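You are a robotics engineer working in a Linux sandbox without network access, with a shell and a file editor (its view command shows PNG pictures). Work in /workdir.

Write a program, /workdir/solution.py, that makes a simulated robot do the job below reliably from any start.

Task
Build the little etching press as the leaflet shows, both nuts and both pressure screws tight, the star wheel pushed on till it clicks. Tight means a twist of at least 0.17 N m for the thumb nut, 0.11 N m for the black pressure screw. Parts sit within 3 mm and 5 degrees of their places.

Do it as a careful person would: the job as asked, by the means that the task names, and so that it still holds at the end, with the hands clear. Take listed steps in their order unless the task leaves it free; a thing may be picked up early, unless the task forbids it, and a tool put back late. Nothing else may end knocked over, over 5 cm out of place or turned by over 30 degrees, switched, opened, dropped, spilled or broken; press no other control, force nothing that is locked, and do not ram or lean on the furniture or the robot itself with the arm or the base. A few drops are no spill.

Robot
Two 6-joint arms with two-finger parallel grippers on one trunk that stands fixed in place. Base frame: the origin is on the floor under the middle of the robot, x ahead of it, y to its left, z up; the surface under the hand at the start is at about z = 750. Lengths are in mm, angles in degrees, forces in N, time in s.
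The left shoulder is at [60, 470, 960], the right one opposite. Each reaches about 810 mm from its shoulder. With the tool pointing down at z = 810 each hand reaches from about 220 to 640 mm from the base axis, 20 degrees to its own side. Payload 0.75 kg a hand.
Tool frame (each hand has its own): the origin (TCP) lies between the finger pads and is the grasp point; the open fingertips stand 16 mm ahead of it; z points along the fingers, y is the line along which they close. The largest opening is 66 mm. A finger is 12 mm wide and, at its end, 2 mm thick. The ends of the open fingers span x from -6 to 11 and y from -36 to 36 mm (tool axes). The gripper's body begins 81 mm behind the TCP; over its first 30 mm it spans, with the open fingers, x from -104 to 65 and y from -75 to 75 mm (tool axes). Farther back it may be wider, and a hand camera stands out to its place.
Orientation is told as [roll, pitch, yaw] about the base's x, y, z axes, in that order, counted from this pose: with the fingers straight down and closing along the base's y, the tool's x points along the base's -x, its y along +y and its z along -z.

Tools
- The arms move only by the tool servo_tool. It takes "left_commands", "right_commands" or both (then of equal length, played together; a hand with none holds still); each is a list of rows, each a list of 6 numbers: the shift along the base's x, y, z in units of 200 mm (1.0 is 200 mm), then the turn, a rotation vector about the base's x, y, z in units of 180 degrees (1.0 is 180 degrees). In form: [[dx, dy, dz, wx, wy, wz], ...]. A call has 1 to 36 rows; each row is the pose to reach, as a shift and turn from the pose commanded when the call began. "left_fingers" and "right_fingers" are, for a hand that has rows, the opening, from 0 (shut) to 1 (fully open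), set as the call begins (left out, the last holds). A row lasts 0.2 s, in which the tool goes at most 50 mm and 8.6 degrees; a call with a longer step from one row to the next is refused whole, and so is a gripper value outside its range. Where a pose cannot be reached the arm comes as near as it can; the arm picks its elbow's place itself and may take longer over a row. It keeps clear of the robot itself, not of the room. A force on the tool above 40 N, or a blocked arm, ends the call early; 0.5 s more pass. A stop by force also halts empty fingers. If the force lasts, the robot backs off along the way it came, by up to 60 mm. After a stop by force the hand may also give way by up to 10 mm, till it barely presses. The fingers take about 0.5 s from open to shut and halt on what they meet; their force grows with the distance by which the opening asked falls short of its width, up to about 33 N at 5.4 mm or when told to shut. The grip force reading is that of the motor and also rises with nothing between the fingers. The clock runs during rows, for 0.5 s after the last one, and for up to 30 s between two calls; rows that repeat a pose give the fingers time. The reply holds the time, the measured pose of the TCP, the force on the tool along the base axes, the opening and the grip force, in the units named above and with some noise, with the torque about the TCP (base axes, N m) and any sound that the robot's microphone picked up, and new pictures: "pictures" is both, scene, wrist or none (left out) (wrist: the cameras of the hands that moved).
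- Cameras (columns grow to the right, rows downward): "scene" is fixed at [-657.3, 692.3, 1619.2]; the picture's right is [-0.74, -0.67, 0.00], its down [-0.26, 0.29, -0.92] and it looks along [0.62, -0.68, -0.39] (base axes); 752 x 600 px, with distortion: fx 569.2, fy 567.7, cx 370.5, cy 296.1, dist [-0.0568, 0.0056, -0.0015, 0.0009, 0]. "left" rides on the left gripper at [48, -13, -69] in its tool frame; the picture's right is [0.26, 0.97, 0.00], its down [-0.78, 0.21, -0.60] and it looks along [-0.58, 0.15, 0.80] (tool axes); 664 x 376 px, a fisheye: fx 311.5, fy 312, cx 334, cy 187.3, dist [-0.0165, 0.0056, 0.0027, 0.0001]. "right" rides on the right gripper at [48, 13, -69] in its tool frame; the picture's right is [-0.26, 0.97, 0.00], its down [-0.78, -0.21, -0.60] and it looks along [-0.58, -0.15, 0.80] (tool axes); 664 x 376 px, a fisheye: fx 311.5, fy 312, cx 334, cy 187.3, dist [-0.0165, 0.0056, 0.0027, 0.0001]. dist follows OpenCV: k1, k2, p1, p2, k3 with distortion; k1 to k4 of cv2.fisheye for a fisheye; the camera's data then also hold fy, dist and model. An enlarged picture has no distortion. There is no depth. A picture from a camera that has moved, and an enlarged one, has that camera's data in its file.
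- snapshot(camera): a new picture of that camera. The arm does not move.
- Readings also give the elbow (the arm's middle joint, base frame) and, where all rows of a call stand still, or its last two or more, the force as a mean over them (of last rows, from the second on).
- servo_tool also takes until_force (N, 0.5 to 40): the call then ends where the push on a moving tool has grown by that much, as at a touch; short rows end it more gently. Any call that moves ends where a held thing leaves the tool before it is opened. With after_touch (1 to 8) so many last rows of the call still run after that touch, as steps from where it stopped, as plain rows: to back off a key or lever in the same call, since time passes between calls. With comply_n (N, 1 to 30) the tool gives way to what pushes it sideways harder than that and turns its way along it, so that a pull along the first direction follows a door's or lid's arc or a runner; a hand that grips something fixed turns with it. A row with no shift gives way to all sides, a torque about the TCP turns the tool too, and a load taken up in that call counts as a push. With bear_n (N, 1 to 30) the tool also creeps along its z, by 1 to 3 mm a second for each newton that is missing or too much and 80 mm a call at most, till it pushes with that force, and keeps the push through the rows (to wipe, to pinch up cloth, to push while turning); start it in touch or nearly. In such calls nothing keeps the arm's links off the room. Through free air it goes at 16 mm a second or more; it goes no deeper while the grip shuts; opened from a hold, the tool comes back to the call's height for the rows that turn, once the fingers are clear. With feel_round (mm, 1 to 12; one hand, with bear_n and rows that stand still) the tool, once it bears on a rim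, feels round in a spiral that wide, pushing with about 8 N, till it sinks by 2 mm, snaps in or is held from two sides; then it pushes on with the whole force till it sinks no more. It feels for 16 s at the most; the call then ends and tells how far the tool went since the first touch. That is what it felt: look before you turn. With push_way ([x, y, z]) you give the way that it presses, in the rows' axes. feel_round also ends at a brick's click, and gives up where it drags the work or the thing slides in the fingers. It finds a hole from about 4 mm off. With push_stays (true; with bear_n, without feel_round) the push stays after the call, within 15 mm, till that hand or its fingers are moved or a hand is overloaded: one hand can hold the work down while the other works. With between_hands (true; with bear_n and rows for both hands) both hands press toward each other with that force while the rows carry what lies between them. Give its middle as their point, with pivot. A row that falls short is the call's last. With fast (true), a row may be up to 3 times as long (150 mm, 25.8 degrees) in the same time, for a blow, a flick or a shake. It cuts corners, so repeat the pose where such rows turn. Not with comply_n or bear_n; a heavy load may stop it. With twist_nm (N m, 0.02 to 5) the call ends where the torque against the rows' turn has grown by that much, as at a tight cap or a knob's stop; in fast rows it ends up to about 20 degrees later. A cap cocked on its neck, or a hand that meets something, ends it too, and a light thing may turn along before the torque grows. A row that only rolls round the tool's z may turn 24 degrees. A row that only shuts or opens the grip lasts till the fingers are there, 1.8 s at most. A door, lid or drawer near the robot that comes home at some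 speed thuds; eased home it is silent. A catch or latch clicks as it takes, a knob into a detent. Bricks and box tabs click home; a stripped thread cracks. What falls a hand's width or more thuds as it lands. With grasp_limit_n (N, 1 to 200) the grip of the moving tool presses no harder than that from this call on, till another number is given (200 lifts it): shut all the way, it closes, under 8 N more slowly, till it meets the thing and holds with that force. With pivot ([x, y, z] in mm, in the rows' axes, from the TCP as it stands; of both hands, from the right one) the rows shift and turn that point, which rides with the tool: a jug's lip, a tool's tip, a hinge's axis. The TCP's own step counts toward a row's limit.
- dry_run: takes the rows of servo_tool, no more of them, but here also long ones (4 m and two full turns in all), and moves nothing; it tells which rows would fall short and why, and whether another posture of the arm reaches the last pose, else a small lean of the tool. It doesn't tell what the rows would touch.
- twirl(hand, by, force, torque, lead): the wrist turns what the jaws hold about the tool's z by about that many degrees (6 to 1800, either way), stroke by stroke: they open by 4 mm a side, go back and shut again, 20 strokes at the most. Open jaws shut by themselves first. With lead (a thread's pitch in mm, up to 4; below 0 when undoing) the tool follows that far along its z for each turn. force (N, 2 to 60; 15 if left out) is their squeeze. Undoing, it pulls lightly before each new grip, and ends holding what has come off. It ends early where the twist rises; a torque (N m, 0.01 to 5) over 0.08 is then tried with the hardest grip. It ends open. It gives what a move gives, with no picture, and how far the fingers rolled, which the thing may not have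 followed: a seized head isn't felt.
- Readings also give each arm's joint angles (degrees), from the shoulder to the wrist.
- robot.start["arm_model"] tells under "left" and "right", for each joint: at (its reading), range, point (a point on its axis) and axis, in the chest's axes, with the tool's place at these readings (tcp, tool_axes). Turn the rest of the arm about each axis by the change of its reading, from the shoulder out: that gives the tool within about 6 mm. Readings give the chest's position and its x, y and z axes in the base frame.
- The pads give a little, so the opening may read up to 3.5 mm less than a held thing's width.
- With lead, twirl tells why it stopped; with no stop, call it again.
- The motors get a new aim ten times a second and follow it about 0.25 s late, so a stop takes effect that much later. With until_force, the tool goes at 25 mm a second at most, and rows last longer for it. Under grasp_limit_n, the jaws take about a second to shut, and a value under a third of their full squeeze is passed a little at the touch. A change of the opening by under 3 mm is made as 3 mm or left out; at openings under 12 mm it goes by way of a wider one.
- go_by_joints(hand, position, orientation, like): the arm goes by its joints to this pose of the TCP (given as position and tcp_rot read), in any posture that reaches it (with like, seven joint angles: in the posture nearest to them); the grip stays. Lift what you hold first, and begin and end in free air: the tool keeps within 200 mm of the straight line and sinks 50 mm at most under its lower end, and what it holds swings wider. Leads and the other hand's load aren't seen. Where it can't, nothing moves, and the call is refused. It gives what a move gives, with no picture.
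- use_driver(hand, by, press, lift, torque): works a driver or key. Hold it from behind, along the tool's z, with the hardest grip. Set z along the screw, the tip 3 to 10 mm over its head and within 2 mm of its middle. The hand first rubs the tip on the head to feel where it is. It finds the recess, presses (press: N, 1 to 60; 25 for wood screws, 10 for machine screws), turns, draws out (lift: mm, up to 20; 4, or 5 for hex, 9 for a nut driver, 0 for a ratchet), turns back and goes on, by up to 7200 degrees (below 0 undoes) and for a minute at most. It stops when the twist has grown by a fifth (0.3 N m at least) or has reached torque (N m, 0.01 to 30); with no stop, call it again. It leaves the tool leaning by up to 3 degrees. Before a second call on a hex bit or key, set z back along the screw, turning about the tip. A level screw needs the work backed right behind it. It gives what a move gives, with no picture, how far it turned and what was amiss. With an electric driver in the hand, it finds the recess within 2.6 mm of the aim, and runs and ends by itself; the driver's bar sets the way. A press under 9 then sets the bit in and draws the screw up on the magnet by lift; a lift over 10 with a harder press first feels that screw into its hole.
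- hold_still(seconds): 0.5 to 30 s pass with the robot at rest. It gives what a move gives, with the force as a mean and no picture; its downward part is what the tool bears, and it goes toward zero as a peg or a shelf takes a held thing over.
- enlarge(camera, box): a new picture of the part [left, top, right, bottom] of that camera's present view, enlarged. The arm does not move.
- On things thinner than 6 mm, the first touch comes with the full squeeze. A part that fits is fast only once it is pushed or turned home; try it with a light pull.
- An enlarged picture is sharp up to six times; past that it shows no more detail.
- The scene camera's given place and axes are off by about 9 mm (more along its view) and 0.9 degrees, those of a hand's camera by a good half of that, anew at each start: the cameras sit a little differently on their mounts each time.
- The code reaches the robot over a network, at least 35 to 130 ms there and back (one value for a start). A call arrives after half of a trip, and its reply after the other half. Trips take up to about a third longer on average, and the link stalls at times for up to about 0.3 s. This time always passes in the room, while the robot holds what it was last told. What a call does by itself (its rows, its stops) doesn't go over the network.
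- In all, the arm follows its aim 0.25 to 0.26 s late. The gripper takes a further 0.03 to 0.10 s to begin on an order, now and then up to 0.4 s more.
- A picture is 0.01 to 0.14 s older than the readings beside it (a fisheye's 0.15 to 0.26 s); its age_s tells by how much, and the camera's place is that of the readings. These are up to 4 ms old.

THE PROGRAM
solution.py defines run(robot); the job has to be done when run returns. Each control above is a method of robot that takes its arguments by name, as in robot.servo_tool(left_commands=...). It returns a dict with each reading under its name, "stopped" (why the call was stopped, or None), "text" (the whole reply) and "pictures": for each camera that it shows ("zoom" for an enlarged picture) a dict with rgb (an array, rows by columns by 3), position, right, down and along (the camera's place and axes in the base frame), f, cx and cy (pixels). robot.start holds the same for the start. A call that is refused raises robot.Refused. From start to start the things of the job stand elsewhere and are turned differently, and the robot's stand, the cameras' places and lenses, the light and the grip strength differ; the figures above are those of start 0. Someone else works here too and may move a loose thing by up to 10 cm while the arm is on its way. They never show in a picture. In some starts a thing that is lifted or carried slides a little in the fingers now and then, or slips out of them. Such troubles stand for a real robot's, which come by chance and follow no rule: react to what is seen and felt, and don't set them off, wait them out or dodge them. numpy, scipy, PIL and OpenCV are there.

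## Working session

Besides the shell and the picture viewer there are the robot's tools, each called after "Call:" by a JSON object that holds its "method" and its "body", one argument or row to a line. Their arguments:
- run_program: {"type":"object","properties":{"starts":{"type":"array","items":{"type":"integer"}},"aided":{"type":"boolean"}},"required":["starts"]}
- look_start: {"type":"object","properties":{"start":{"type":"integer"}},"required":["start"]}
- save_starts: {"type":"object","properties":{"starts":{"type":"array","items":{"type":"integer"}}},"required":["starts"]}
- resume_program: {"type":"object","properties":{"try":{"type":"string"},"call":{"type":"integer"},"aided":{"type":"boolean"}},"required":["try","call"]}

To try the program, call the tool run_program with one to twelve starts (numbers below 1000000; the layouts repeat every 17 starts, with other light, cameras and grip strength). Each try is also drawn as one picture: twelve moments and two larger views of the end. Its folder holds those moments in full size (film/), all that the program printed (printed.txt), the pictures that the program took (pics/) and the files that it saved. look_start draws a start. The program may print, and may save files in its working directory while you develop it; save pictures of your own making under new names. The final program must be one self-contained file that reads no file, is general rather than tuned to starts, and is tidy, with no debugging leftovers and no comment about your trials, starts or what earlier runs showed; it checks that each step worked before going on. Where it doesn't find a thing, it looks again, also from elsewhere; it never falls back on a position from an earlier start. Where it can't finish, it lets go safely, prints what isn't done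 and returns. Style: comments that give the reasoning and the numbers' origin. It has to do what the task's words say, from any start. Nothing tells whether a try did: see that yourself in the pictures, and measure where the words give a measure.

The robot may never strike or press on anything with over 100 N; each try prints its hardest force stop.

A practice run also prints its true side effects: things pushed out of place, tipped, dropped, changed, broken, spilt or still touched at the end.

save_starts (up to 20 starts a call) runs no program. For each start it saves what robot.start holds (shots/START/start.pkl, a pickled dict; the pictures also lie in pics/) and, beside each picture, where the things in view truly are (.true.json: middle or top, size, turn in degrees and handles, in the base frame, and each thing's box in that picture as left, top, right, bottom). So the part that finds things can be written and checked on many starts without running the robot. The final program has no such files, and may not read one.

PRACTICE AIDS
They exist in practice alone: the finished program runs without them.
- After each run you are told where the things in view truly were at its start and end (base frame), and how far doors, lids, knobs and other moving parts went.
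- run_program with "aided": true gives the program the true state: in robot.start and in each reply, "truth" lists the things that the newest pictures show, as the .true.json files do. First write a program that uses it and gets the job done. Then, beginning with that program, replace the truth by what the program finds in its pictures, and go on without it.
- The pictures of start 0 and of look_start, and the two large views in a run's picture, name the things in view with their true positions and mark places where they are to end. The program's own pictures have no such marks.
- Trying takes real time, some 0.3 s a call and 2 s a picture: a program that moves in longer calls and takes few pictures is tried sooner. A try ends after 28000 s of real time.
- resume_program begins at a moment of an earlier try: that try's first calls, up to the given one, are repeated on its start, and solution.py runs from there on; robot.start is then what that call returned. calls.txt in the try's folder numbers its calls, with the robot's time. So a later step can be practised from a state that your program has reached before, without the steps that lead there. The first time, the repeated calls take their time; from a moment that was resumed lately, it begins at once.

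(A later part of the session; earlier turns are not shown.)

```bash
cd /workdir; cat src/30_models.py src/50_site.py
```

```text
# ---------------------------------------------------------------------------------------------
# The press and the hand. All sizes were measured by fitting these models to close-up pictures.
# The world's axes are those of the press frame: the origin lies in the middle of its
# underside, x runs along the rollers away from the nameplate, y along the bed, z up.
# ---------------------------------------------------------------------------------------------
CHEEK, NOTCH, STUD = 39, 72, 21     # x of the cheeks' middles; y of the guides' notches, of the studs


def plate(a, b, h, top, bottom, z=0):
    """The pieces of a plate of half sizes a and b and height h, with bevels at its top and bottom."""
    rings = [[(x * (a - c), y * (b - c), z + up) for x, y in ((-1, -1), (1, -1), (1, 1), (-1, 1))]
             for c, up in ((bottom, 0), (0, bottom), (0, h - top), (top, h))]
    return [loft(p, q) for p, q in zip(rings, rings[1:]) if p != q]


def frame_shape(more=(), pitch=2.5):
    half_cheek = [[(10.4, 8), (29, 8), (29, 105), (12.4, 105), (10.4, 103)],        # post
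                  [(29, 8), (67.7, 8), (67.7, 38.3), (66, 40), (29, 40)],           # rail
                  [(67.7, 8), (76.3, 8), (76.3, 31), (67.7, 31)],                   # under the notch
                  [(76.3, 8), (92, 8), (86, 40), (78, 40), (76.3, 38.3)]]           # end
    prisms, studs = [box(-55, 55, -95, 95, 0, 8), *more], []
    for x in (-CHEEK, CHEEK):
        prisms += [box(x - 6, x + 6, -10.4, 10.4, 8, 12)]
        prisms += [prism(np.array(o) * [side, 1], 0, x - 6, x + 6) for o in half_cheek for side in (-1, 1)]
        studs += lathe([(105, 3), (125, 3), (126, 2)], pose((x, -STUD * np.sign(x), 0)))
    label = [(-45.1, 32, 17.3), (-45.1, 64, 17.3), (-45.1, 64, 29.4), (-45.1, 32, 29.4)]
    return Shape(prisms, studs, lines=list(zip(label, np.roll(label, 1, 0))), pitch=pitch)


FRAME, CAPPED = frame_shape(), frame_shape(plate(48.1, 29, 8, 1, 0, 105), 1.5)     # the latter has its crosshead on

BOARD = (-220, 112, -410, 412)      # the kit is laid out on this board: x from, x to, y from, y to
BOARD_TOP, TABLE_TOP = -5., -15.    # the frame has 5 mm feet, and the board is 10 mm thick
SLAB = Shape([box(*BOARD, TABLE_TOP, BOARD_TOP - 1)], pitch=900)
LEAFLET = Shape([prism([(143, -15), (400, -15), (400, 330), (225, 330)], 1, -215, 215)], pitch=200)
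REACH = 680     # the hands stay this near to the frame's middle: a wall stands 725 mm to its side


def walls(y):
    return Shape([box(-600, 500, *sorted((side * y, side * 900)), 0, 2000) for side in (-1, 1)], pitch=900)


# The robot's own platform in the base frame, with the 15 mm by which its controller keeps off it.
PLATFORM = Shape([box(-200, 180, -700, 700, 700, 845)], pitch=900)


def ground(P):
    """The level under these points: the board, or the table round it."""
    x, y = P[..., 0], P[..., 1]
    return np.where((x > BOARD[0]) & (x < BOARD[1]) & (y > BOARD[2]) & (y < BOARD[3]), BOARD_TOP, TABLE_TOP)


def near_edge(P, within):
    """Whether the board's edge passes that near to the point."""
    return np.ptp(ground(P + within * np.array(grid([-1, 1], [-1, 1], [0])))) > 0


# A finger's cross sections (z, x from, x to, y from, y to), y counted from half the opening.
FINGER = [(16, -2.5, 8, 0, 1.5), (-20, -15.5, 15, 3.5, 17.6), (-42, -27, 26, 5.5, 27), (-68, -22, 22, 7, 27)]
FINGERTIP = np.array([2.5, 0, 16])


def finger_pieces(opening):
    pieces = []
    for side in (1, -1):
        rings = [[(x, side * (opening / 2 + y), z) for x, y in ((x0, y0), (x1, y0), (x1, y1), (x0, y1))]
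                 for z, x0, x1, y0, y1 in FINGER]
        pieces += [loft(a, b) for a, b in zip(rings, rings[1:])]
    return pieces


def skin(pieces, pitch):
    """Points over the sides of lofted pieces."""
    points = []
    for V, _ in pieces:
        n = len(V) // 2
        for ring in np.linspace(V[:n], V[n:], int(length(V[n:] - V[:n]).max() / pitch) + 2):
            points += [between(a, b, pitch)[1:] for a, b in zip(ring, np.roll(ring, 1, 0))]
    return np.vstack(points)


TIP_SKIN, ROOT_SKIN = skin(finger_pieces(0)[:1], 4.5), skin(finger_pieces(0)[1:3], 10)


RAIL, HOUSING, WRIST = (-22, 22, -75, 75, -95, -67), (-104, -24, -23, 23, -130, -81), (-35, 35, -35, 35, -230, -95)
HAND = Shape(finger_pieces(30) + [box(*b) for b in (RAIL, HOUSING, WRIST, (25, 70, -35, 35, -105, -50))], pitch=100)


def hand_skin(*cameras):
    """Points over the rest of the hand: the fingers' rail, the housing beside it, the camera's cube
    round each of its possible places, and the wrist."""
    boxes = [RAIL, HOUSING, np.c_[np.min(cameras, 0) - (15, 15, 20), np.max(cameras, 0) + (15, 15, 10)].ravel()]
    fronts = [grid(np.arange(x0 + 11, x1, 13), np.arange(y0 + 11, y1, 13), [z1]) for x0, x1, y0, y1, _, z1 in boxes]
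    return np.vstack([skin([box(*b) for b in boxes], 13), *fronts, skin([box(*WRIST)], 24)])


def both_fingers(points, opening):
    points = points + opening / 2 * Y
    return np.vstack([points, points * [1, -1, 1]])


def pinches(points, closing, leans, depth):
    """Tool poses in a part's axes. The fingers close along that axis and their tips pass the point by
    depth; at lean 0 they point along -z. The camera may be on either side."""
    grips = []
    for point in points:
        for lean in leans:
            for y in (closing, -closing):
                R = turn(closing, lean) @ pose(R=np.c_[np.cross(y, -Z), y, -Z])
                grips.append(pose(point) @ R @ pose(depth * Z - FINGERTIP))
    return np.array(grips)


class Kind:
    """A kind of part.

    rests: for each way it can lie, the turn from its own axes and the yaw after which that repeats;
    alike: turns that leave it as it is; holds: (width, tool poses) for each way to take it, surest first;
    colour, tinted: points within the solid that show in that colour; squeeze: the grip's limit in N;
    stand: the height and shape of what the kit holds it on; sure: the least score of a true fit;
    weight: in N, from its volume in steel, where that matters to the soft joints."""

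    def __init__(self, name, count, shape, colour, tinted, rests, alike, holds=(), squeeze=200, stand=(0, None),
                 sure=.5, weight=0.):
        self.name, self.count, self.shape = name, count, shape
        self.squeeze, self.sure, self.weight = squeeze, sure, weight
        self.colour, self.tinted, (self.raised, self.stand) = colour, np.array(tinted, float), stand
        self.alike, self.round = np.array(alike), len(alike) > 4
        self.rests = [(pose(-at(R, shape.middle) * [1, 1, 0] - at(R, shape.corners)[:, 2].min() * Z) @ R, period)
                      for R, period in rests]
        if holds:
            self.grips = np.vstack([grips for _, grips in holds])
            self.widths, self.risks = np.vstack([[(w, 1.5 * k)] * len(grips) for k, (w, grips) in enumerate(holds)]).T
            free = [not shape.holds(P, 8).any() for P in at(self.grips, hand_skin((48, 0, -69)))]
            self.grips, self.widths, self.risks = self.grips[free], self.widths[free], self.risks[free]

    def lying(self, pitch, steady=False):
        """Its poses on a level at the origin, at yaws this far apart; steady ones rest squarely."""
        return np.vstack([turn(Z, np.arange(0, period, pitch)) @ T for T, period in self.rests
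                          if not steady or abs(T[2, :3]).max() > .999])


def block_shape(flat, peak):
    """A bearing block: a core with a V seat, 20 x 12.8, between two flanges that straddle a cheek.
    Its flat end and the peaks of its V are at these heights."""
    up = np.sign(peak - flat)
    end, floor = peak - 1.7 * up, peak - 5.7 * up
    flange = [(6.4, flat + up), (7.4, flat), (9.4, flat), (9.4, end - up), (8.4, end), (7.4, end), (6.4, end - up)]
    half = [(4.3, flat), (10, flat), (10, peak), (4.3, floor)]
    return Shape([prism(np.array(flange) * [side, 1], 1, -14, 14) for side in (-1, 1)]
                 + [prism(np.array(half) * [side, 1], 0, -6.35, 6.35) for side in (-1, 1)]
                 + [box(-6.35, 6.35, -4.3, 4.3, *sorted((flat, floor)))], pitch=.8)


def roller_shape(half, shaft=None):
    """A roller along z from the profile of its half; the long shaft points to -z."""
    other = [(-z, r) for z, r in half[::-1]]
    if shaft:
        other[:2] = [(z - shaft + half[-1][0], r) for z, r in other[:2]]
    return Shape(cones=lathe(other + half), pitch=1.5)


def cradle(r):
    return 7, Shape([box(r / 2, r + 7, -r - 2, r + 2, z - 4, z + 4) for z in (-20, 20)], pitch=20)


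def plinth(a, b):
    return 9, Shape([box(4 - a, a - 4, 4 - b, b - 4, -9, 0)], pitch=20)


BALL = np.array([43.3, 0, 9])       # the middle of one of the star wheel's four


def star_shape():
    cones, balls = lathe([(0, 10.5), (34.6, 10.5), (36, 9.1)]), []
    for R in turn(Z, np.arange(0, 360, 90)):
        cones += lathe([(10.5, 2.5), (37, 2.5)], pose(9 * Z) @ R @ turn(Y, 90))
        balls.append((at(R, BALL), 6.4))
    return Shape(cones=cones, balls=balls, pitch=1.2)


SPINS, HALF_TURN = turn(Z, np.arange(0, 360, 15)), [SAME, turn(Z, 180)]
ON_SIDE, ON_END, UPSIDE_DOWN = turn(Y, 90), turn(X, 90), turn(X, 180)
ALL_ROUND, FROM_ABOVE, ACROSS = np.arange(-180, 180, 7.5), np.arange(-67.5, 68, 7.5), np.arange(45, 136, 7.5)
ON_FLANGE = np.arange(-56, -39, 2)      # a block taken by one flange lets the hand lean toward a far slot
ROLLER = [(26.5, 15), (28, 13.5), (28, 5), (34, 5), (34, 10), (44, 10), (44, 5), (45.2, 5), (46, 4.2)]
AXIS = grid([0], [0], [-24, -12, 0, 12, 24])
BLOCK_RESTS = [(SAME, 180), (UPSIDE_DOWN, 180), (ON_SIDE, 360), (ON_END, 360)]
BOTH_WAYS = np.vstack([SPINS, UPSIDE_DOWN @ SPINS])

SHORT = Kind('short bearing block', 2, block_shape(0, 11.7), 'brass', grid([-8, 0, 8], [-8, 0, 8], [4]), BLOCK_RESTS, HALF_TURN,
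             [(18.8, pinches([(0, 0, 6)], X, ALL_ROUND, 2)), (28, pinches([(0, 0, 6)], Y, ALL_ROUND[::2], 4)),
              (28, pinches([(-8.3, 0, 5.2)], Y, ON_FLANGE, 0))])
TALL = Kind('tall bearing block', 2, block_shape(25.7, 0), 'red', grid([-7, 7], [-8, 8], [8, 15, 22]), BLOCK_RESTS, HALF_TURN,
            [(18.8, pinches([(0, 0, 18)], X, ALL_ROUND, 2)), (28, pinches([(0, 0, 15)], Y, ALL_ROUND[::2], 6)),
             (28, pinches([(-8.3, 0, 17)], Y, ON_FLANGE, 0))])
LOWER = Kind('lower roller', 1, roller_shape(ROLLER), 'pale', AXIS, [(ON_SIDE, 180)], BOTH_WAYS,
             [(30, pinches([(0, 0, 0)], Y, ACROSS, 6))], stand=cradle(15), weight=3.6)
UPPER = Kind('long-shafted roller', 1, roller_shape(ROLLER, 67), 'pale', AXIS, [(ON_SIDE, 360)], SPINS,
             [(30, pinches([(0, 0, 0)], Y, ACROSS, 6))], stand=cradle(15), weight=3.8)
GUIDE = Kind('guide roller', 2, roller_shape([(30.1, 8), (31.6, 6.5), (31.6, 4), (44.5, 4), (45, 3.5)]),
             'pale', AXIS, [(ON_SIDE, 180)], BOTH_WAYS, [(16, pinches([(0, 0, 0)], Y, ACROSS, 4))], stand=cradle(8),
             weight=.7)
BED = Kind('bed', 1, Shape(plate(29, 100, 8, .5, .5), pitch=2), 'pale', grid([-20, 20], [-80, -40, 0, 40, 80], [7]),
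           [(SAME, 180)], HALF_TURN, [(58, pinches([(0, 0, 4.5)], X, FROM_ABOVE, 1.5))], stand=plinth(29, 100),
           sure=.65, weight=3.)
FELT = Kind('felt', 1, Shape(plate(27, 55.2, 5, .5, .5), pitch=2), 'pale', grid([-20, 20], [-45, -20, 0, 20, 45], [4]),
            [(SAME, 180)], HALF_TURN, [(54, pinches([(0, 43, 2.5)], X, FROM_ABOVE, 1.5))], squeeze=14,
            stand=plinth(27, 55), sure=.65)
CROSSHEAD = Kind('crosshead', 1,
                 Shape(plate(48.1, 29, 8, 1, 0),
                       rings=[((s * CHEEK, y, 8), r) for s in (-1, 1) for y, r in ((-s * STUD, 3.5), (0, 4.25))]),
                 'green', grid([-25, 0, 25], [-20, 0, 20], [7]), [(SAME, 180)], HALF_TURN,
                 [(58, pinches([(0, 0, 4.5)], Y, FROM_ABOVE, 1.5)), (58, pinches(grid([-20, 20], [0], [4.5]), Y, FROM_ABOVE, 1))],
                 stand=plinth(48, 29), weight=1.2)
NUT = Kind('thumb nut', 2,
           Shape(cones=lathe([(0, 7.5), (4, 7.5), (4, 12.32), (14, 12.32)]),
                 rings=[((0, 0, 0), 3.5), ((0, 0, 14), 3.5)], pitch=.8, rough=.2),
           'brass', circle(10 * Z, 8, 8)[0], [(SAME, 1), (UPSIDE_DOWN, 1), (ON_SIDE, 360)], SPINS,
           [(25, pinches([(0, 0, 9.5)], Y, ALL_ROUND[8:-7], 3)), (25, pinches([(0, 0, 6)], Y, FROM_ABOVE + 180, 1.5))],
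           sure=.45)
SCREW = Kind('pressure screw', 2,
             Shape(cones=lathe([(0, 2.5), (1.4, 3.9), (10.9, 3.9), (10.9, 6), (13.9, 6), (13.9, 4), (35.9, 4),
                                (35.9, 13.75), (47, 13.75), (49, 11.8)]), pitch=.8, rough=.2),
             'black', [*circle(42 * Z, 8, 4)[0], *grid([0], [0], [6, 12, 20, 28])],
             [(ON_SIDE, 360), (UPSIDE_DOWN, 1), (turn(Y, 74), 360)], SPINS,
             [(27.5, pinches([(0, 0, 42.5)], Y, ALL_ROUND, 3))], sure=.52)
# After a fall the star wheel may lie on two balls and its hub's tip, or stand on two and lean on something.
STAR = Kind('star wheel', 1, star_shape(), 'red', circle(BALL[2] * Z, BALL[0], 4)[0],
            [(SAME, 90), (turn(Y, 139.5) @ turn(Z, 45), 360), (ON_SIDE @ turn(Z, 45), 360)], SPINS,
            [(21, pinches([(0, 0, 26)], Y, FROM_ABOVE, 5))])
NUT.rim, SCREW.rim = 10.5, 43       # the height at which the fingers turn them
BUSH = Kind('wooden bush', 2, Shape(cones=lathe([(0, 13), (16, 13)]), rings=[((0, 0, 16), 4.5)], pitch=.8),
            'wood', circle(14 * Z, 9, 8)[0], [(SAME, 1)], SPINS)
KINDS = [UPPER, LOWER, GUIDE, BED, FELT, CROSSHEAD, STAR, SCREW, TALL, NUT, SHORT, BUSH]


# ---------------------------------------------------------------------------------------------
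# What stands where, and paths that keep clear of it.
# ---------------------------------------------------------------------------------------------
class Site:
    """A map of the greatest height at each millimetre: all obstacles count as solid down to the table."""
    CORNER, SIZE = np.array([-500, -850]), np.array([900, 1700])

    def __init__(self, solids):
        self.heights = np.full(self.SIZE, TABLE_TOP, np.float32)
        x0, x1, y0, y1 = BOARD - np.repeat(self.CORNER, 2)
        self.heights[x0:x1, y0:y1] = BOARD_TOP
        self.widened = {}
        for shape, T in solids:
            for body, planes in zip(shape.bodies, np.split(shape.planes, shape.first[1:])):
                self.add(at(T, body), planes @ inv(T))

    def add(self, corners, planes):
        lo = np.clip(np.floor(corners[:, :2].min(0) - self.CORNER), 0, self.SIZE - 1).astype(int)
        hi = np.clip(np.ceil(corners[:, :2].max(0) - self.CORNER) + 1, 1, self.SIZE).astype(int)
        x, y = np.ogrid[lo[0]:hi[0], lo[1]:hi[1]]
        top, bottom = corners[:, 2].max(), corners[:, 2].min()
        for a, b, c, d in planes:
            room = .3 - (a * (x + self.CORNER[0]) + b * (y + self.CORNER[1]) + d)
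            if c > -1e-3:
                top = np.minimum(top, room / max(c, 1e-3))
            else:
                bottom = np.maximum(bottom, room / c)
        patch = self.heights[lo[0]:hi[0], lo[1]:hi[1]]
        np.maximum(patch, np.where(top >= bottom, top, TABLE_TOP), out=patch)

    def over(self, P, margin):
        """How high the points are over the highest thing within margin mm of them."""
        if margin not in self.widened:
            self.widened[margin] = cv2.dilate(self.heights, np.ones((2 * margin + 1,) * 2)).astype(np.float16)
        i = np.clip(P[..., 0] + (.5 - self.CORNER[0]), 0, self.SIZE[0] - 1).astype(np.int32)
        j = np.clip(P[..., 1] + (.5 - self.CORNER[1]), 0, self.SIZE[1] - 1).astype(np.int32)
        return P[..., 2] - self.widened[margin][i, j]

    def room(self, arm, tools, opening, carried=None, wide=False, least=0):
        """By how much each tool pose could sink before the hand comes too near to something: within a
        millimetre at the fingertips for careful moves; quick ones stray by up to a centimetre. Below
        `least` the answer is not worked out fully."""
        tips, roots = both_fingers(TIP_SKIN, opening), both_fingers(ROOT_SKIN, opening)
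        groups = [(arm.skin, 6, 3), (tips, 1, 0), (roots, 4, 2)] + [(carried, 1, 0)] * (carried is not None)
        room = np.full(len(tools), np.inf)
        for some in (slice(0, None, 13), slice(None)):
            for points, margin, height in groups:
                left = np.flatnonzero(room > least)
                for i in np.array_split(left, len(left) // 300 + 1):
                    P = at(tools[i], points[some])
                    over = self.over(P, margin + 10 * wide) - height - 12 * wide
                    if wide:        # also over the tallest loose part, wherever someone may have put it
                        over = np.minimum(over, P[..., 2] - 44)
                    room[i] = np.minimum(room[i], over.min(1))
        return room

    def leeway(self, arm, q, wide, least=0):
        """The room in each posture, for the hand with its present opening and load."""
        carried = arm.held and at(arm.held.grip, arm.held.kind.shape.P[::3])
        return self.room(arm, arm.tool(q), arm.opening, carried, wide, least)

    def clears(self, arm, q, wide):
        return self.leeway(arm, q, wide) > 0


def strain(q):
    """A cost that keeps postures away from the joints' ends, the stretched elbow and the straight wrist,
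    and the wrist off the chest, which it meets within 130 mm of the shoulders' line."""
    near = np.maximum(0, 1 - np.minimum(q - LOWEST, HIGHEST - q) / [10, 9, 10, 25, 18, 25])
    wrist = UPPER_ARM * np.exp(1j * np.radians(q[..., 1])) + FOREARM * np.exp(1j * np.radians(q[..., 1] + q[..., 2]))
    cramped = (wrist.imag * np.cos(np.radians(q[..., 0])) < 130) & (wrist.real < 120)
    return np.where(reachable(q), (2 * near ** 2).sum(-1) + 8 * cramped, np.inf)


def effort(a, b):
    """About the seconds that a move between two postures takes."""
    return (np.abs(a - b) / [25, 25, 35, 40, 40, 40]).max(-1)


def ways_up(arm, site, q):
    """Chains of postures from q to where the hand has room all round, each with its cost. They go
    straight up and then tip the upper arm back, which lifts the hand even at full stretch."""
    line = np.vstack([q, arm.joints(pose(np.outer(np.arange(10, 131, 10), Z)) @ arm.tool(q))])
    smooth = 1 + np.cumprod(reachable(line[1:]) & (abs(np.diff(line, axis=0)).max(1) < 20)).sum()
    lifts, ways = np.array([0, 2, 4, 7, 10, 14, 19, 26]), []
    for n in {1, min(4, smooth), smooth}:
        bend = line[n - 1]
        tops = np.maximum(bend - np.outer(lifts, np.eye(6)[1]), np.minimum(LOWEST, bend))
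        free = site.clears(arm, tops, True)
        if free.any():
            room = site.leeway(arm, between(bend, tops[free][0], .5), False, -np.inf)
            if room.min() >= min(0, room[0]):
                ways += [(n + lift, np.vstack([line[:n], top])) for lift, top in zip(lifts[free], tops[free])]
    return ways


def ways_out(arm, site):
    """The ways up from where the hand is. If there are none, as when it has come to rest just inside a
    margin, it first takes the least step that opens one."""
    here = arm.tool()
    steps = [pose(mm * way) @ here for mm in (5, 12, 25) for way in (-here[:3, 2], Z, -np.sign(here[1, 3]) * Y, -X)]
    for q in [arm.q, *arm.joints(np.array(steps))]:
        ways = ways_up(arm, site, q) if abs(q - arm.q).max() < 25 else []
        if ways:
            return [(cost, np.vstack([arm.q, chain])) for cost, chain in ways]
    return []


def find_way(arm, site, goal):
    """Rows from here to the goal: slowly up, quickly across, slowly down."""
    downs = ways_up(arm, site, goal)
    pairs = [(i + j, up, down) for i, up in ways_out(arm, site) for j, down in downs]
    pairs.sort(key=lambda pair: pair[0])
    for i in np.unique(np.geomspace(1, len(pairs), 70).round().astype(int)) if pairs else ():      # low ones first
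        _, up, down = pairs[i - 1]
        if site.clears(arm, between(up[-1], down[-1], 1.2), True).all():
            legs = (up, 24), (np.array([up[-1], down[-1]]), 42), (down[::-1], 20)
            return np.vstack([paced(chain, pace) for chain, pace in legs if np.ptp(chain, axis=0).any()] + [goal])
    return None


def travel(arm, site, goal, then=()):
    """A move through free air. False where there is no way, or where the robot itself is in it or in
    that of the postures that are to follow."""
    if arm.adrift() and site.clears(arm, arm.q[None], True)[0]:
        arm.anchor()
    path = find_way(arm, site, goal)
    if path is None:
        note('no way', arm.q, goal)  # DEV
        return False
    trial = arm.rows(arm.aims(np.array([*path[::-1][::len(path) // 33 + 1][::-1], *then]))[0])
    text = arm.robot.dry_run(**{arm.name + '_commands': trial})['text']
    if 'every row' not in text:
        note('dry run refuses', arm.q, goal, len(trial), text)  # DEV
        return False
    arm.bias = arm.bias * .5
    if arm.adrift():
        note('adrift', arm.anchored, inverse(inv(arm.shoulder) @ arm.aim) - arm.holding_up(arm.q))  # DEV
        n = site.clears(arm, np.vstack([arm.q, path[:-1]]), True).argmax()      # the first row in free air
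        if n:
            arm.follow(path[:n], learn=0)
        arm.anchor()
        path = path[n:]
    arm.follow(path, rest=4)
    return True


def views(arm, site, target, distances, lowest=45, count=500):
    """Postures that show the target between the open fingers, from at least `lowest` degrees up."""
    random = np.random.default_rng(int(arm.reply['t'] * 10))
    spin, roll = random.uniform(-180, 180, (2, count))
    slant = np.degrees(np.arccos(random.uniform(np.sin(np.radians(lowest)), 1, count)))
    # The fingers take up the picture's lower half, so the target is put 8 degrees above its middle.
    cameras = pose(target) @ turn(Z, spin) @ turn(Y, 180 - slant) @ turn(Z, roll) \
        @ pose(-random.uniform(*distances, count)[:, None] * Z) @ turn(X, -8)
    q = arm.joints(cameras @ inv(arm.mount()))
    q = q[strain(q) < 1]
    return q[site.clears(arm, q, True)]


def travel_to_best(arm, site, postures, costs):
    costs = costs + effort(postures, arm.q) + strain(postures)
    return any(np.isfinite(costs[i]) and travel(arm, site, postures[i]) for i in np.argsort(costs)[:8])


def park(arm, site):
    """Draws the hand up and back, as far out to its own side as there is room."""
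    side, outward = np.sign(arm.shoulder[1, 3]), np.array([25, 10, -5, -20, -35]).repeat(2)
    q = np.array([[side * a, -15, 110, 0, 80, arm.q[5] * (k % 2)] for k, a in enumerate(outward)])
    costs = np.where(site.clears(arm, q, True) & site.clears(arm, q + side * np.eye(6)[0] * 2, True), -outward, np.inf)
    if effort(q[costs == costs.min()], arm.q).min() > .3:
        travel_to_best(arm, site, q, costs)
```

```bash
cd /workdir; cat src/55_bearings.py src/60_search.py
```

```text
# ---------------------------------------------------------------------------------------------
# Finding the frame, and calibrating an arm on it.
# ---------------------------------------------------------------------------------------------
def green_patches(picture):
    """The middles of green patches on the table that are large enough for the frame, largest first."""
    mask = cv2.morphologyEx(picture.colour('green').astype(np.uint8), cv2.MORPH_OPEN, np.ones((5, 5)))
    _, _, stats, centres = cv2.connectedComponentsWithStats(mask)
    spots = picture.on_plane(centres[1:], 30)
    areas = stats[1:, 4] * (length(spots - picture.camera[:3, 3]) / picture.f[0]) ** 2
    return [spots[i] for i in np.argsort(-areas) if areas[i] > 4000 and length(spots[i] - picture.camera[:3, 3]) < 750]


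def match_frame(picture, poses, within):
    """The fit of the frame that starts from one of these poses, if there is a sure one."""
    fits = []
    for T in [poses[0], *slide(FRAME, poses, picture, within)[1][:5]]:
        for span in (4, 10):
            fit = Fit(FRAME, T, picture, [20, 20, 20, 6, 6, 6], span)
            fits.append(Fit(FRAME, fit.T, picture, [20, 20, 20, 6, 6, 6], 2.5))
        best = max(fits, key=lambda fit: fit.score)
        if best.score > .72:
            break
    note('frame', len(poses), [round(float(f.score), 2) for f in fits], best.count, as_step(best.T))  # DEV
    return best if best.score > .62 and best.count > 500 else None


def find_frame(arm, site):
    """Looks for the frame and makes it the origin of this arm's world."""
    random = np.random.default_rng(0)
    for y in (0, 200, -200, 0, 350, -350):
        spot = np.array([0, y, 30.])
        for _ in range(3):
            q = views(arm, site, spot, (300, 380), 40, 1500)
            q = q[at(arm.tool(q), arm.skin)[..., 0].max(1) < max(spot[0], -50) + 70]     # short of the leaflet
            if not travel_to_best(arm, site, q, angle(arm.camera(q)[:, :3, 0], Y) / 20):
                break
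            picture = arm.snapshot()
            patches = green_patches(picture)
            if not patches:
                break
            spot = patches[0]
            # The hand may be tilted by several degrees; the nameplate faces the robot more or less.
            poses = pose(spot) @ step(random.normal(size=(200, 6)) * [0, 0, 10, 4, 4, 10]) @ pose(-30 * Z)
            fit = match_frame(picture, poses, 40)
            if fit:
                yaw = np.degrees(np.arctan2(fit.T[1, 0], fit.T[0, 0]))
                move = inv(pose(fit.T[:3, 3] * [1, 1, 0]) @ turn(Z, yaw * (abs(yaw) > 12)))
                arm.told_foot, picture.camera, fit.T = move @ arm.told_foot, move @ picture.camera, move @ fit.T
                arm.calibrate(picture, fit)
                return
    raise Trouble(f'the {arm.name} hand cannot find the press frame')


def calibrate(arm, site):
    """Looks at the frame from the postures that tell most about the arm's errors. Nine such sights
    leave about 0.3 mm of doubt."""
    random = np.random.default_rng(0)
    noise = np.diag(np.square([.2, .2, .3, .08, .08, .06]))
    grey = np.array(grid(range(-130, 101, 15), range(-170, 171, 15), [BOARD_TOP]))     # the board tells the cast
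    tried, casts = [arm.q], []
    while len(arm.sights) < 9 and len(tried) < 20:
        rough = len(arm.sights) < 3
        q = views(arm, site, FRAME.middle - 15 * Z, (290, 400) if rough else (215, 380), 42, 2000)
        q = q[at(arm.tool(q), np.vstack([arm.skin, FINGERTIP]))[..., 2].min(1) > (185 if rough else 145)]
        J = arm.camera_slopes(q)
        gain = np.linalg.slogdet(np.eye(6) + J @ arm.doubt @ np.swapaxes(J, 1, 2) @ np.linalg.inv(noise))[1]
        again = np.exp(-effort(q[:, None], np.array(tried)) ** 2).sum(1)
        moved = len(q) and travel_to_best(arm, site, q, 5 * again - 2.5 * gain / (gain.std() + 1e-9))
        tried.append(arm.q)
        if moved:
            picture = arm.zoom(FRAME.middle - 15 * Z, 125)
            J = arm.camera_slopes(picture.q[None])[0]
            guesses = np.vstack([np.zeros(6), random.multivariate_normal(np.zeros(6), J @ arm.doubt @ J.T, 80)])
            fit = match_frame(picture, step(guesses), abs(guesses).max())
            if fit:
                arm.calibrate(picture, fit)
                uv = picture.pixels(grey[~FRAME.hides(grey, picture.camera[:3, 3])])
                casts += list(picture.sample(picture.blurred(2), uv[picture.shows(uv)]) + 1)
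    if len(arm.sights) < 6:
        raise Trouble(f'the {arm.name} hand sees the frame too seldom to be calibrated')
    arm.skin = hand_skin(arm.told_mount[:3, 3], arm.mount()[:3, 3])
    arm.cast = np.median(casts / np.mean(casts, 1, keepdims=True), 0)


# ---------------------------------------------------------------------------------------------
# Finding the loose parts and keeping track of them.
# ---------------------------------------------------------------------------------------------
class Part:
    def __init__(self, kind, T, fit=None):
        self.kind, self.T, self.fit = kind, T, fit
        self.grip = self.width = None       # while it is held: its pose in the tool's axes, its width there
        self.untouched, self.seated, self.clicked = True, False, False
        self.entry = 12.                    # how far it has to be lifted to be free
        self.level = None                   # the height of the bed or felt, once it is seen to lie in the press

    def middle(self):
        return at(self.T, self.kind.shape.middle)

    def covers(self, P, grow=3):
        return self.kind.shape.holds(at(inv(self.T), np.atleast_2d(P)), grow)

    def meets(self, other):
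        inner = at(other.T, .8 * other.kind.shape.corners + .2 * other.kind.shape.middle)
        return self.covers(inner, 0).mean() > .1 or self.covers(other.middle(), 0)[0]


def convincing(kind, fit, picture):
    """Whether the fit is the part. Glare can hide its colour, so a very clear outline does without."""
    uv = picture.pixels(at(fit.T, kind.tinted))
    uv = uv[picture.shows(uv)]
    tinted = len(uv) and picture.sample(picture.colour(kind.colour), uv).mean() > .5
    return fit.score > (kind.sure if tinted else max(kind.sure, .72)) and fit.weakest > .28


def in_view(shape, T, picture, blockers=()):
    """The share of the shape's edges that the picture shows."""
    P = at(T, shape.sketch(at(inv(T), picture.camera[:3, 3]))[0])
    seen = picture.shows(picture.pixels(P))
    for other, place in blockers:
        seen &= ~other.hides(at(inv(place), P), at(inv(place), picture.camera[:3, 3]))
    return seen.mean()


def on_table(P):
    """Where a part could lie: the table ends 35 mm before the board, and the leaflet stands behind it."""
    x, y = P[..., 0], abs(P[..., 1])
    return (x > BOARD[0] - 35) & (x < np.where(y > 215, 320, 143)) & (y < REACH - 40)


def guesses(kind, spot, picture, within, tumbled=False):
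    """The likeliest poses of such a part near the spot, with their scores, best first. One that has
    tumbled may be propped up on anything."""
    flat = kind.lying(7.5 if kind.shape.radius > 40 and not tumbled else 15)
    around = np.array(grid([-1, 1], [-1, 1], [0]))
    levels = ground(spot + around * min(kind.shape.radius + 4, 45))
    poses = [pose(z * Z) @ flat for z in {*levels, *(levels + kind.raised * (levels == BOARD_TOP))}]
    if np.ptp(levels) and not kind.raised:      # it may lean on the board's edge, one end on the table
        leaning = turn(np.cross(levels @ around, Z), np.degrees(np.arctan(np.c_[[2.5, 4.5, 6.5]] / kind.shape.radius * 1.4)))
        poses += list(pose((TABLE_TOP + 5) * Z) @ leaning @ flat)
    for heading in range(0, 360, 45) if tumbled else ():
        tilted = np.vstack(turn(at(turn(Z, heading), X), np.c_[[13, 27]]) @ flat)
        lift = ground(spot) - at(tilted, kind.shape.corners)[..., 2].min(1)
        poses.append(pose(np.outer(lift, Z) - at(tilted, kind.shape.middle) * [1, 1, 0]) @ tilted)
    return slide(kind.shape, pose(spot * [1, 1, 0]) @ np.vstack(poses), picture, within)


def fit_lying(kind, T, picture, span, blockers=(), thorough=False, tumbled=False):
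    """Fits a part that lies on something. Near the board's edge it may be well tilted."""
    at_edge = np.ptp(ground(at(T, kind.shape.corners * 1.2))) > 0 and not kind.raised
    rise, tilt = (6, 10) if tumbled else (3, 8) if at_edge else (1, 4) if kind is SCREW else (1, 1)
    doubt = [10, 10, rise, tilt, tilt, 10]
    fit = Fit(kind.shape, T, picture, doubt, span, blockers)
    return polish(kind.shape, fit, picture, doubt, blockers, T) if thorough and fit.score > .4 else fit


def big_roller(fit, picture, blockers):
    """Which big roller a fit of the lower one shows. The two differ only in 21 mm of shaft, so that is
    looked for at each end: it scores over 0.45 where it is, else about 0.05. None if an end is hidden."""
    ends = [Fit(UPPER.shape, fit.T @ R, picture, [.5] * 6, 1, blockers) for R in (SAME, UPSIDE_DOWN)]
    longer = max(ends, key=lambda end: end.beyond(-Z, 49, 30))
    if longer.beyond(-Z, 49, 30) > .3:
        return Part(UPPER, longer.T, longer)
    return Part(LOWER, fit.T, fit) if all((end.points[:, 2] < -49).sum() > 30 for end in ends) else None


def seeds(picture, kinds, tumbled):
    """Spots worth a closer look, each with the kinds that could lie there."""
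    eye, found = picture.camera[:3, 3], []
    for colour in {kind.colour for kind in kinds} - {'pale'} | ({'black'} if STAR in kinds else set()):
        mask = cv2.morphologyEx(picture.colour(colour).astype(np.uint8), cv2.MORPH_CLOSE, np.ones((3, 3)))
        _, _, stats, centres = cv2.connectedComponentsWithStats(cv2.morphologyEx(mask, cv2.MORPH_OPEN, np.ones((4, 4))))
        spots = picture.on_plane(centres[1:], 5)
        for spot, area in zip(spots, stats[1:, 4] * (length(spots - eye) / picture.f[0]) ** 2):
            rivals = [k for k in KINDS if ('black' if k is STAR else k.colour) == colour      # the star by its hub
                      and 60 < area < 3 * k.shape.radius ** 2 + 300 and (k is not BUSH or ground(spot) == BOARD_TOP)]
            if set(rivals) & set(kinds) and on_table(spot) and length(spot - eye) < 450:
                if any(k in tumbled or guesses(k, spot, picture, 16 + k.shape.radius / 4)[0][0] > .3 for k in rivals):
                    found.append((spot, rivals))
    # Steel and felt have no colour to go by, so their outlines are tried all over the picture.
    pale = [k for k in KINDS if k.colour == 'pale']
    cells = np.array(grid(range(-220, 320, 60), range(-660, 680, 60), [10.]))
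    cells = cells[picture.shows(picture.pixels(cells), 20) & (length(cells - eye) < 430) & on_table(cells)]
    for kind in [k for k in pale if k in kinds]:
        hits = [slide(kind.shape, pose(cell * [1, 1, 0]) @ kind.lying(7.5), picture, 36) for cell in cells]
        for _, poses in sorted(hits, key=lambda hit: -hit[0][0])[:kind.count + 2]:
            tilt = 10 if kind in tumbled else 1
            fit = Fit(kind.shape, poses[0], picture, [10, 10, 6, tilt, tilt, 10], 7)
            if fit.score > kind.sure - .1 * (kind in tumbled) and on_table(at(fit.T, .8 * kind.shape.corners)).all():
                found.append((at(fit.T, kind.shape.middle), pale))
    return sorted(found, key=lambda seed: length(seed[0] - eye))


class Bench:
    """The two arms, and all that is known to stand before them."""

    def __init__(self, robot):
        self.arms = [Arm(robot, 'left'), Arm(robot, 'right')]
        self.parts, self.frame = [], SAME
        self.fixtures = [(LEAFLET, SAME), (walls(REACH), SAME)]
        self.failures = []      # (arm, tool pose) of tries that went wrong, so that the next try differs
        self.trying, self.lost_at = None, np.zeros(3)
        self.tumbled = set()    # kinds of which one has fallen

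    def solids(self, without=None):
        return [(FRAME, self.frame)] + [(p.kind.shape, p.T) for p in self.parts if p is not without and p.grip is None]

    def site(self, without=None, also=()):
        stands = [(p.kind.stand, p.T) for p in self.parts if p.kind.raised and p.untouched]
        return Site([*self.solids(without), *self.fixtures, *stands, *also])

    def blockers(self, part, eye):
        """The solids that may hide some of the part from the eye."""
        shape = part.kind.shape
        sight = between(part.middle(), eye, 15)
        return [(other, T) for other, T in self.solids(part) + [(SLAB, SAME)] * bool(ground(part.middle()) < BOARD_TOP)
                if length(sight - at(T, other.middle)).min() < other.radius + shape.radius]

    def of(self, kind):
        """The known parts of that kind, the surest first."""
        return sorted((p for p in self.parts if p.kind is kind), key=lambda p: -p.fit.score - p.seated)

    def missing(self):
        return [k for k in KINDS if len(self.of(k)) < k.count]

    def use(self, arm):
        """Takes the other arm out of this one's way."""
        for other in self.arms:
            if other is not arm:
                park(other, self.site())
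        return arm

    def get_bearings(self):
        """Until the frame is found, the hands stay over anything that could stand on the table, and
        hardly farther out than the shoulders."""
        unknown = Site([(Shape([box(-499, 399, -849, 849, 0, 140)], pitch=900), SAME), (walls(520), SAME)])
        left, right = self.arms
        park(left, unknown)
        for arm in (right, left):
            find_frame(arm, unknown)
            calibrate(arm, self.site())
            park(arm, self.site())
        a, b = (at(arm.told_foot, arm.errors[:3]) for arm in self.arms)
        base = pose((a + b) / 2) @ turn(Z, np.degrees(np.arctan2(b[0] - a[0], a[1] - b[1]))) \
            @ pose(-(left.shoulder + right.shoulder)[:3, 3] / 2)
        self.fixtures.append((PLATFORM, base))
        note('base', as_step(base))  # DEV

    def move_frame(self, T):
        T = levelled(T, 0)
        for part in self.parts:
            if part.seated:
                part.T = T @ inv(self.frame) @ part.T
        self.frame = T

    def track_frame(self, arm, insist=False):
        """The frame stands loose, and a few newtons make it creep. This looks where it is now, if it is
        in view; where it is not as expected, from farther off. True if the hand has stayed where it was."""
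        shape = CAPPED if any(p.seated and p.kind is CROSSHEAD for p in self.parts) else FRAME
        for tries in range(4):
            picture = arm.zoom(at(self.frame, FRAME.middle), 180) if tries else arm.snapshot()
            built = [(p.kind.shape, p.T) for p in self.parts if p.seated and p.kind is not CROSSHEAD]
            if arm.held:
                built.append((arm.held.kind.shape, arm.tool(picture.q) @ arm.held.grip))
            starts = [(self.frame, span) for span in (1.5, 5)]
            if tries:
                starts += [(T, 5) for T in slide(shape, self.frame @ turn(Z, np.arange(-30, 31, 3)), picture, 110)[1][:6]]
            fits = [Fit(shape, T, picture, [span, span, .3, .1, .1, span], span, built) for T, span in starts]
            fit = max(fits, key=lambda fit: fit.score)
            note('  track', [round(float(f.score), 2) for f in fits], fit.count, as_step(fit.T), truth(arm, Kind('frame', 1, FRAME, '', [], [], []), fit.T))  # DEV
            keep(picture, shape, fit.T, 'track', built, self.frame)  # DEV
            if fit.score > .5 and fit.count > 150:
                self.move_frame(fit.T)
                return tries == 0
            if fits[0].count < 250 and not (insist or tries):
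                return True
            site = self.site()
            q = views(arm, site, at(self.frame, FRAME.middle), (280, 380), 40, 1000)
            travel_to_best(arm, site, q, 3 * (effort(q, arm.q) < 1))
        raise Trouble('the press frame cannot be made out')

    def match(self, kind, spot, picture, within):
        """The part of that kind that the picture shows near the spot, if it does."""
        model, tumbled = LOWER if kind is UPPER else kind, kind in self.tumbled
        scores, poses = guesses(model, spot, picture, within, tumbled)
        frame, starts = [(FRAME, self.frame)] if length(spot) < 260 else [], []
        for T in poses[scores > .28]:       # the best few for each side that may be up
            if len(starts) < 12 and sum(T[2, :3] @ other[2, :3] > .99 for other in starts) < (4 if len(starts) < 6 else 2):
                starts.append(T)
        fits = sorted((fit_lying(model, T, picture, 4, frame, False, tumbled) for T in starts), key=lambda fit: -fit.evidence)
        for fit in fits[:1] + [fit for fit in fits if fit.T[2, :3] @ fits[0].T[2, :3] < .8][:1]:
            fits.append(fit_lying(model, fit.T, picture, 1, frame, True, tumbled))
        if kind in (BED, FELT) and fits:
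            fits.append(lengthwise(kind.shape, max(fits, key=lambda fit: fit.evidence), picture, frame))
        fits = [fit for fit in fits if convincing(model, fit, picture) and in_view(model.shape, fit.T, picture, frame) > .8
                and (fit.score > .64 or not tumbled)]
        best = max(fits, key=lambda fit: fit.evidence, default=None)
        part = best and (big_roller(best, picture, frame) if model is LOWER else Part(kind, best.T, best))
        return part if part and part.kind is kind else None

    def adopt(self, part, picture):
        """Notes the part, unless something known explains that place in the picture as well."""
        known = [p for p in self.parts if p.grip is None and (p.meets(part) or part.meets(p))]
        if any(p.seated or fit_lying(p.kind, p.T, picture, 3).evidence > .97 * part.fit.evidence for p in known):
            return
        note('  adopt', part.kind.name, part.middle(), part.fit.score, int(part.fit.evidence), [p.kind.name for p in known])  # DEV
        self.parts = [p for p in self.parts if p not in known] + [part]

    def identify(self, arm, spot, rivals):
        """Has a closer look at the spot and notes the parts that explain it best."""
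        picture = arm.zoom(spot, max(k.shape.radius for k in rivals) + 22)
        found = [self.match(kind, spot, picture, 16 + kind.shape.radius / 4) for kind in rivals]
        note('identify', spot, [(k.name[:5], p and (round(float(p.fit.score), 2), int(p.fit.evidence))) for k, p in zip(rivals, found)])  # DEV
        for part in sorted(filter(None, found), key=lambda p: -p.fit.evidence):
            self.adopt(part, picture)

    def scan(self, arm, picture, kinds):
        """Looks through a picture for parts of these kinds that are not yet known."""
        done = []
        for spot, rivals in seeds(picture, kinds, self.tumbled):
            sight = between(spot - 15 * unit(picture.camera[:3, 3] - spot), spot + 45 * unit(picture.camera[:3, 3] - spot), 3)
            known = [p for p in self.parts if p.grip is None and p.covers(sight).any()
                     and (p.seated or p.fit.score > .58 and len(self.of(p.kind)) <= p.kind.count)]
            if not (any(p.kind in rivals or p.kind.shape.radius > 40 for p in known) or FRAME.holds(at(inv(self.frame), sight), 2).any()
                    or any(length(spot - s) < 15 and r == rivals for s, r in done)):
                done.append((spot, rivals))
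                self.identify(arm, spot, rivals)

    def look_over(self, arm, spot, kinds):
        """Searches the table round the spot from high enough to pass over anything unknown."""
        site = self.site()
        q = views(self.use(arm), site, spot, (260, 320), 45, 2000)
        q = q[at(arm.tool(q), np.vstack([arm.skin, FINGERTIP]))[..., 2].min(1) > 140]
        if travel_to_best(arm, site, q, angle(arm.camera(q)[:, :3, 2], -Z) / 8):
            self.scan(arm, arm.snapshot(), kinds)

    def nearest_arm(self, spot):
        return min(self.arms, key=lambda arm: length(spot - arm.told_foot[:3, 3]))

    def survey(self):
        """Each hand looks over its side of the table; while something is missing, also between those
        looks and farther out."""
        for k, y in enumerate(range(480, -481, -160)):
            for x in (-180, 50)[::(-1) ** k]:
                self.look_over(self.nearest_arm(np.array([x, y, 0])), np.array([x, y, 0.]), KINDS)
        self.search(lambda: [k for k in self.missing() if k is not BUSH], self.arms[1].tool()[:3, 3])
        self.parts = [p for k in KINDS for n, p in enumerate(self.of(k)) if n < k.count or p.fit.score > k.sure + .1]

    def search(self, wanted, near):
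        """Looks from ever new places, beginning near that point, until no kind is wanted any more."""
        spots = np.array(grid([-200, -70, 60, 200], range(-560, 561, 160), [0.]))
        spots = list(np.vstack([near * [1, 1, 0], spots[on_table(spots)]]))
        while wanted() and spots:
            near = spots.pop(np.argmin(length(np.array(spots) - near)))
            self.look_over(self.nearest_arm(near), near, wanted())

    def lose(self, part):
        if not part.seated and part in self.parts:
            self.parts.remove(part)
            self.lost_at = part.middle()

    def loose(self, kind):
        """The parts of that kind that are yet to be built in, the surest ones if too many were seen.
        It searches for them first if need be."""
        for _ in range(3):
            self.search(lambda: [kind] if kind in self.missing() else [], self.lost_at)
            if kind in self.missing():
                self.tumbled.add(kind)
        parts = [p for p in self.of(kind)[:kind.count] if not p.seated]
        if not parts:
            raise Hopeless(f'the {kind.name} is nowhere to be seen')
        return parts
```

```bash
cd /workdir; cat src/70_plan.py
```

```text
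# ---------------------------------------------------------------------------------------------
# Choosing arm and grip. Where no single grip serves both to take a part and to seat it, the part
# is put down on the way, turned over or nearer to the other arm, and taken anew.
# ---------------------------------------------------------------------------------------------
BACK = 30.      # the open hand comes and goes along its own axis from this far
SPARE = 10.     # and opens this much wider than the part
LEG = 5.        # the cost of one more putting down and taking up, in the units of strain()


class Places:
    """Poses at which a part may be taken or let go, with a cost for each. It comes and goes along
    `way`, and is free of everything `entry` mm out. For a seat, `home` is where it is to end, `within`
    so many mm and degrees; it may take a `push` (N) to get there."""

    def __init__(self, poses, entry=12., costs=0., way=Z, home=None, within=(2.6, 4), push=0):
        self.poses, self.way, self.home, self.within, self.push = np.reshape(poses, (-1, 4, 4)), way, home, within, push
        self.out = np.outer(np.broadcast_to(entry, len(self.poses)) + 14, way)
        self.costs = np.broadcast_to(costs, len(self.poses))

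    def on(self, T):
        """These seats, with the frame at T."""
        return Places(T @ self.poses, length(self.out) - 14, self.costs, T[:3, :3] @ self.way, T @ self.home,
                      self.within, self.push)


def rate(bench, arm, site, alike, places, grips, widths, graze=0):
    """By place and grip (a tool pose in the part's axes): the cost, and the tool's pose. As a last
    resort the hand may use up `graze` mm of its margins."""
    tools = places.poses[:, None, None] @ alike @ grips[:, None]
    lean, tilt = angle(tools[..., :3, 2], -Z), abs(angle(tools[..., :3, 1], Z) - 90)
    cost = (lean / 60) ** 2 + (tilt / (25 if places.home is None else 45)) ** 2 + places.costs[:, None, None]
    cost += np.maximum(0, -tools[..., 2, 0]) ** 2       # a camera under the hand sees little of the place
    index = np.argwhere((lean < 88) & (tilt < 58))
    i, j, k = index.T
    T, sums = tools[i, j, k], cost[i, j, k]
    q = arm.joints(T)
    sums += strain(q)
    if places.push:     # the posture that gives way least can push hardest
        sums += .35 * length((forward(q + arm.yielding(q, -places.push * places.way)) - forward(q))[:, :3, 3])
    for out, back in ((1, 0), (.5, 0), (0, BACK)):
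        ok = np.isfinite(sums)
        other = arm.joints(pose(out * places.out[i[ok]]) @ T[ok] @ pose(-back * Z))
        sums[ok] += np.where(abs(other - q[ok]).max(-1) < 70, .3 * strain(other), np.inf)
    for width in np.unique(widths):
        for back, spare in ((0, SPARE), (0, 0), (8, SPARE), (18, SPARE), (BACK, SPARE)):
            ok = np.isfinite(sums) & (widths[j] == width)
            room = site.room(arm, T[ok] @ pose(-back * Z), min(width + spare, OPEN), least=-graze)
            sums[ok] += np.where(room > -graze, .3 * (room < 1.5) + 20 * (room <= 0), np.inf)
    for culprit, failed in bench.failures:
        if culprit is arm:
            apart = length(T[:, :3, 3] - failed[:3, 3]) / 40 + length(T[:, :3, :3] - failed[:3, :3]).sum(-1)
            sums += 4 * np.exp(-apart ** 2)
    cost[:] = np.inf
    cost[i, j, k] = sums
    i, j = np.indices(cost.shape[:2])
    return cost.min(2), tools[i, j, cost.argmin(2)]


def free_poses(site, kind, middle):
    """Poses in which the part could be put down on the board: for each way of lying some roomy spots,
    those near the middle between the arms first."""
    to_things = cv2.distanceTransform((site.heights <= BOARD_TOP).astype(np.uint8), cv2.DIST_L2, 3)
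    to_edge = cv2.distanceTransform((site.heights > TABLE_TOP).astype(np.uint8), cv2.DIST_L2, 3)
    gaps = np.minimum(np.minimum(to_things, 3 * to_edge - 10), 45)
    spots, poses = np.array(grid(range(*BOARD[:2], 10), range(*BOARD[2:], 10), [BOARD_TOP])), []
    for T in kind.lying(30 if kind.shape.radius < 50 else 15, steady=True):
        outline = at(T, kind.shape.sketch(at(inv(T), 500 * Z))[0])[:, :2]
        P = spots[:, None, :2] + np.vstack([outline, outline[::2] / 2]) - site.CORNER
        room = gaps[tuple(P.astype(int).T)].min(0)
        merit = np.where(room > 9, room - length(spots - middle) / 12, -np.inf)
        for _ in range(9):
            if np.isfinite(merit.max()):
                poses.append(pose(spots[merit.argmax()]) @ T)
                merit[length(spots - poses[-1][:3, 3]) < 70] = -np.inf
    return poses


class Plan:
    """The cheapest way for a part to one of the seats, with at most two stops; without seats, to any stop."""

    def __init__(self, bench, part, seats, shelves=()):
        self.bench, self.part, self.site = bench, part, bench.site(part)
        self.seats, self.shelves, self.stops = seats, shelves, None
        if seats:
            self.finish = np.vstack([self.table(seat.on(bench.frame)) for seat in seats]).min(0)
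        else:
            self.add_stops()

    def table(self, places, graze=0):
        """The costs by place, arm and grip."""
        kind = self.part.kind
        return np.stack([rate(self.bench, arm, self.site, kind.alike, places, kind.grips, kind.widths, graze)[0] + kind.risks
                         for arm in self.bench.arms], 1)

    def add_stops(self):
        """Works out what the rest of the way costs from each stop, and by each arm and grip."""
        kind = self.part.kind
        middle = sum(arm.told_foot[:3, 3] for arm in self.bench.arms) / 2 * [0, 1, 0] - 100 * X
        poses = free_poses(self.site, kind, middle)
        rolls = [kind.round * (abs(T[2, 2]) < .5) * ((5 if kind.raised else 1.5) + 2 * near_edge(T[:3, 3], 50)) for T in poses]
        rolls += [0] * len(self.shelves)
        poses, rest = np.array([*poses, *self.shelves]), np.array(rolls)
        tables = np.vstack([self.table(Places(some)) for some in np.array_split(poses, len(poses) // 40 + 1)])
        if not self.seats:
            self.finish = (tables + rest[:, None, None]).min(0)
        self.onward = self.finish
        for _ in range(2 if self.seats else 0):
            rest = LEG + np.array(rolls) + (tables + self.onward).min((1, 2))
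            self.onward = np.minimum(self.finish, (tables + rest[:, None, None]).min(0))
        self.stops = Places(poses, costs=np.minimum(rest, 99))      # a useless stop still frees the hand

    def taking(self):
        """The cost, the arm to take the part with, the tool's pose in the part's axes, the width there."""
        kind, here = self.part.kind, Places(self.part.T, self.part.entry)
        graze = 3 * (kind in self.bench.tumbled)
        first = self.table(here, graze)[0]
        costs = first + self.finish
        if self.seats and not costs.min() < first.min() + self.finish.min() + LEG:
            self.add_stops()
            costs = first + self.onward
        note('plan', kind.name, self.part.middle(), 'take', first.min(1), 'finish', self.finish.min(1), 'direct', (first + self.finish).min(1), 'best', costs.min(1))  # DEV
        i, j = np.unravel_index(costs.argmin(), costs.shape)
        arm = self.bench.arms[i]
        tool = rate(self.bench, arm, self.site, kind.alike, here, kind.grips[[j]], kind.widths[[j]], graze)[1][0, 0]
        return costs.min(), arm, inv(self.part.T) @ tool, kind.widths[j]

    def putting(self, arm):
        """Where to put the part, as it really sits in the hand: the places, which of them, the tool's pose."""
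        part = self.part

        def best(places):
            costs, tools = rate(self.bench, arm, self.site, part.kind.alike, places, inv(part.grip)[None], np.r_[part.width])
            return costs.min(), places, costs.argmin(), tools[costs.argmin(), 0]

        self.site = self.bench.site(part)
        options = [best(seat.on(self.bench.frame)) for seat in self.seats]
        if self.stops is None and all(option[0] >= self.finish.min() + 2 * LEG for option in options):
            self.add_stops()
        for fall in (0, 3, 7, 12) if self.stops else ():       # a part that has swung may have to fall the last bit
            if not fall or all(np.isinf(option[0]) for option in options):
                options.append(best(Places(pose(fall * Z) @ self.stops.poses, costs=self.stops.costs)))
        cost, places, i, tool = min(options, key=lambda option: option[0])
        note('put', [round(float(o[0]), 1) for o in options], places.home is not None, places.poses[i][:3, 3], 'lean', angle(tool[:3, 2], -Z))  # DEV
        if not np.isfinite(cost):
            raise Trouble(f'there is no place for the {part.kind.name} as it is held')
        return places, i, tool
```

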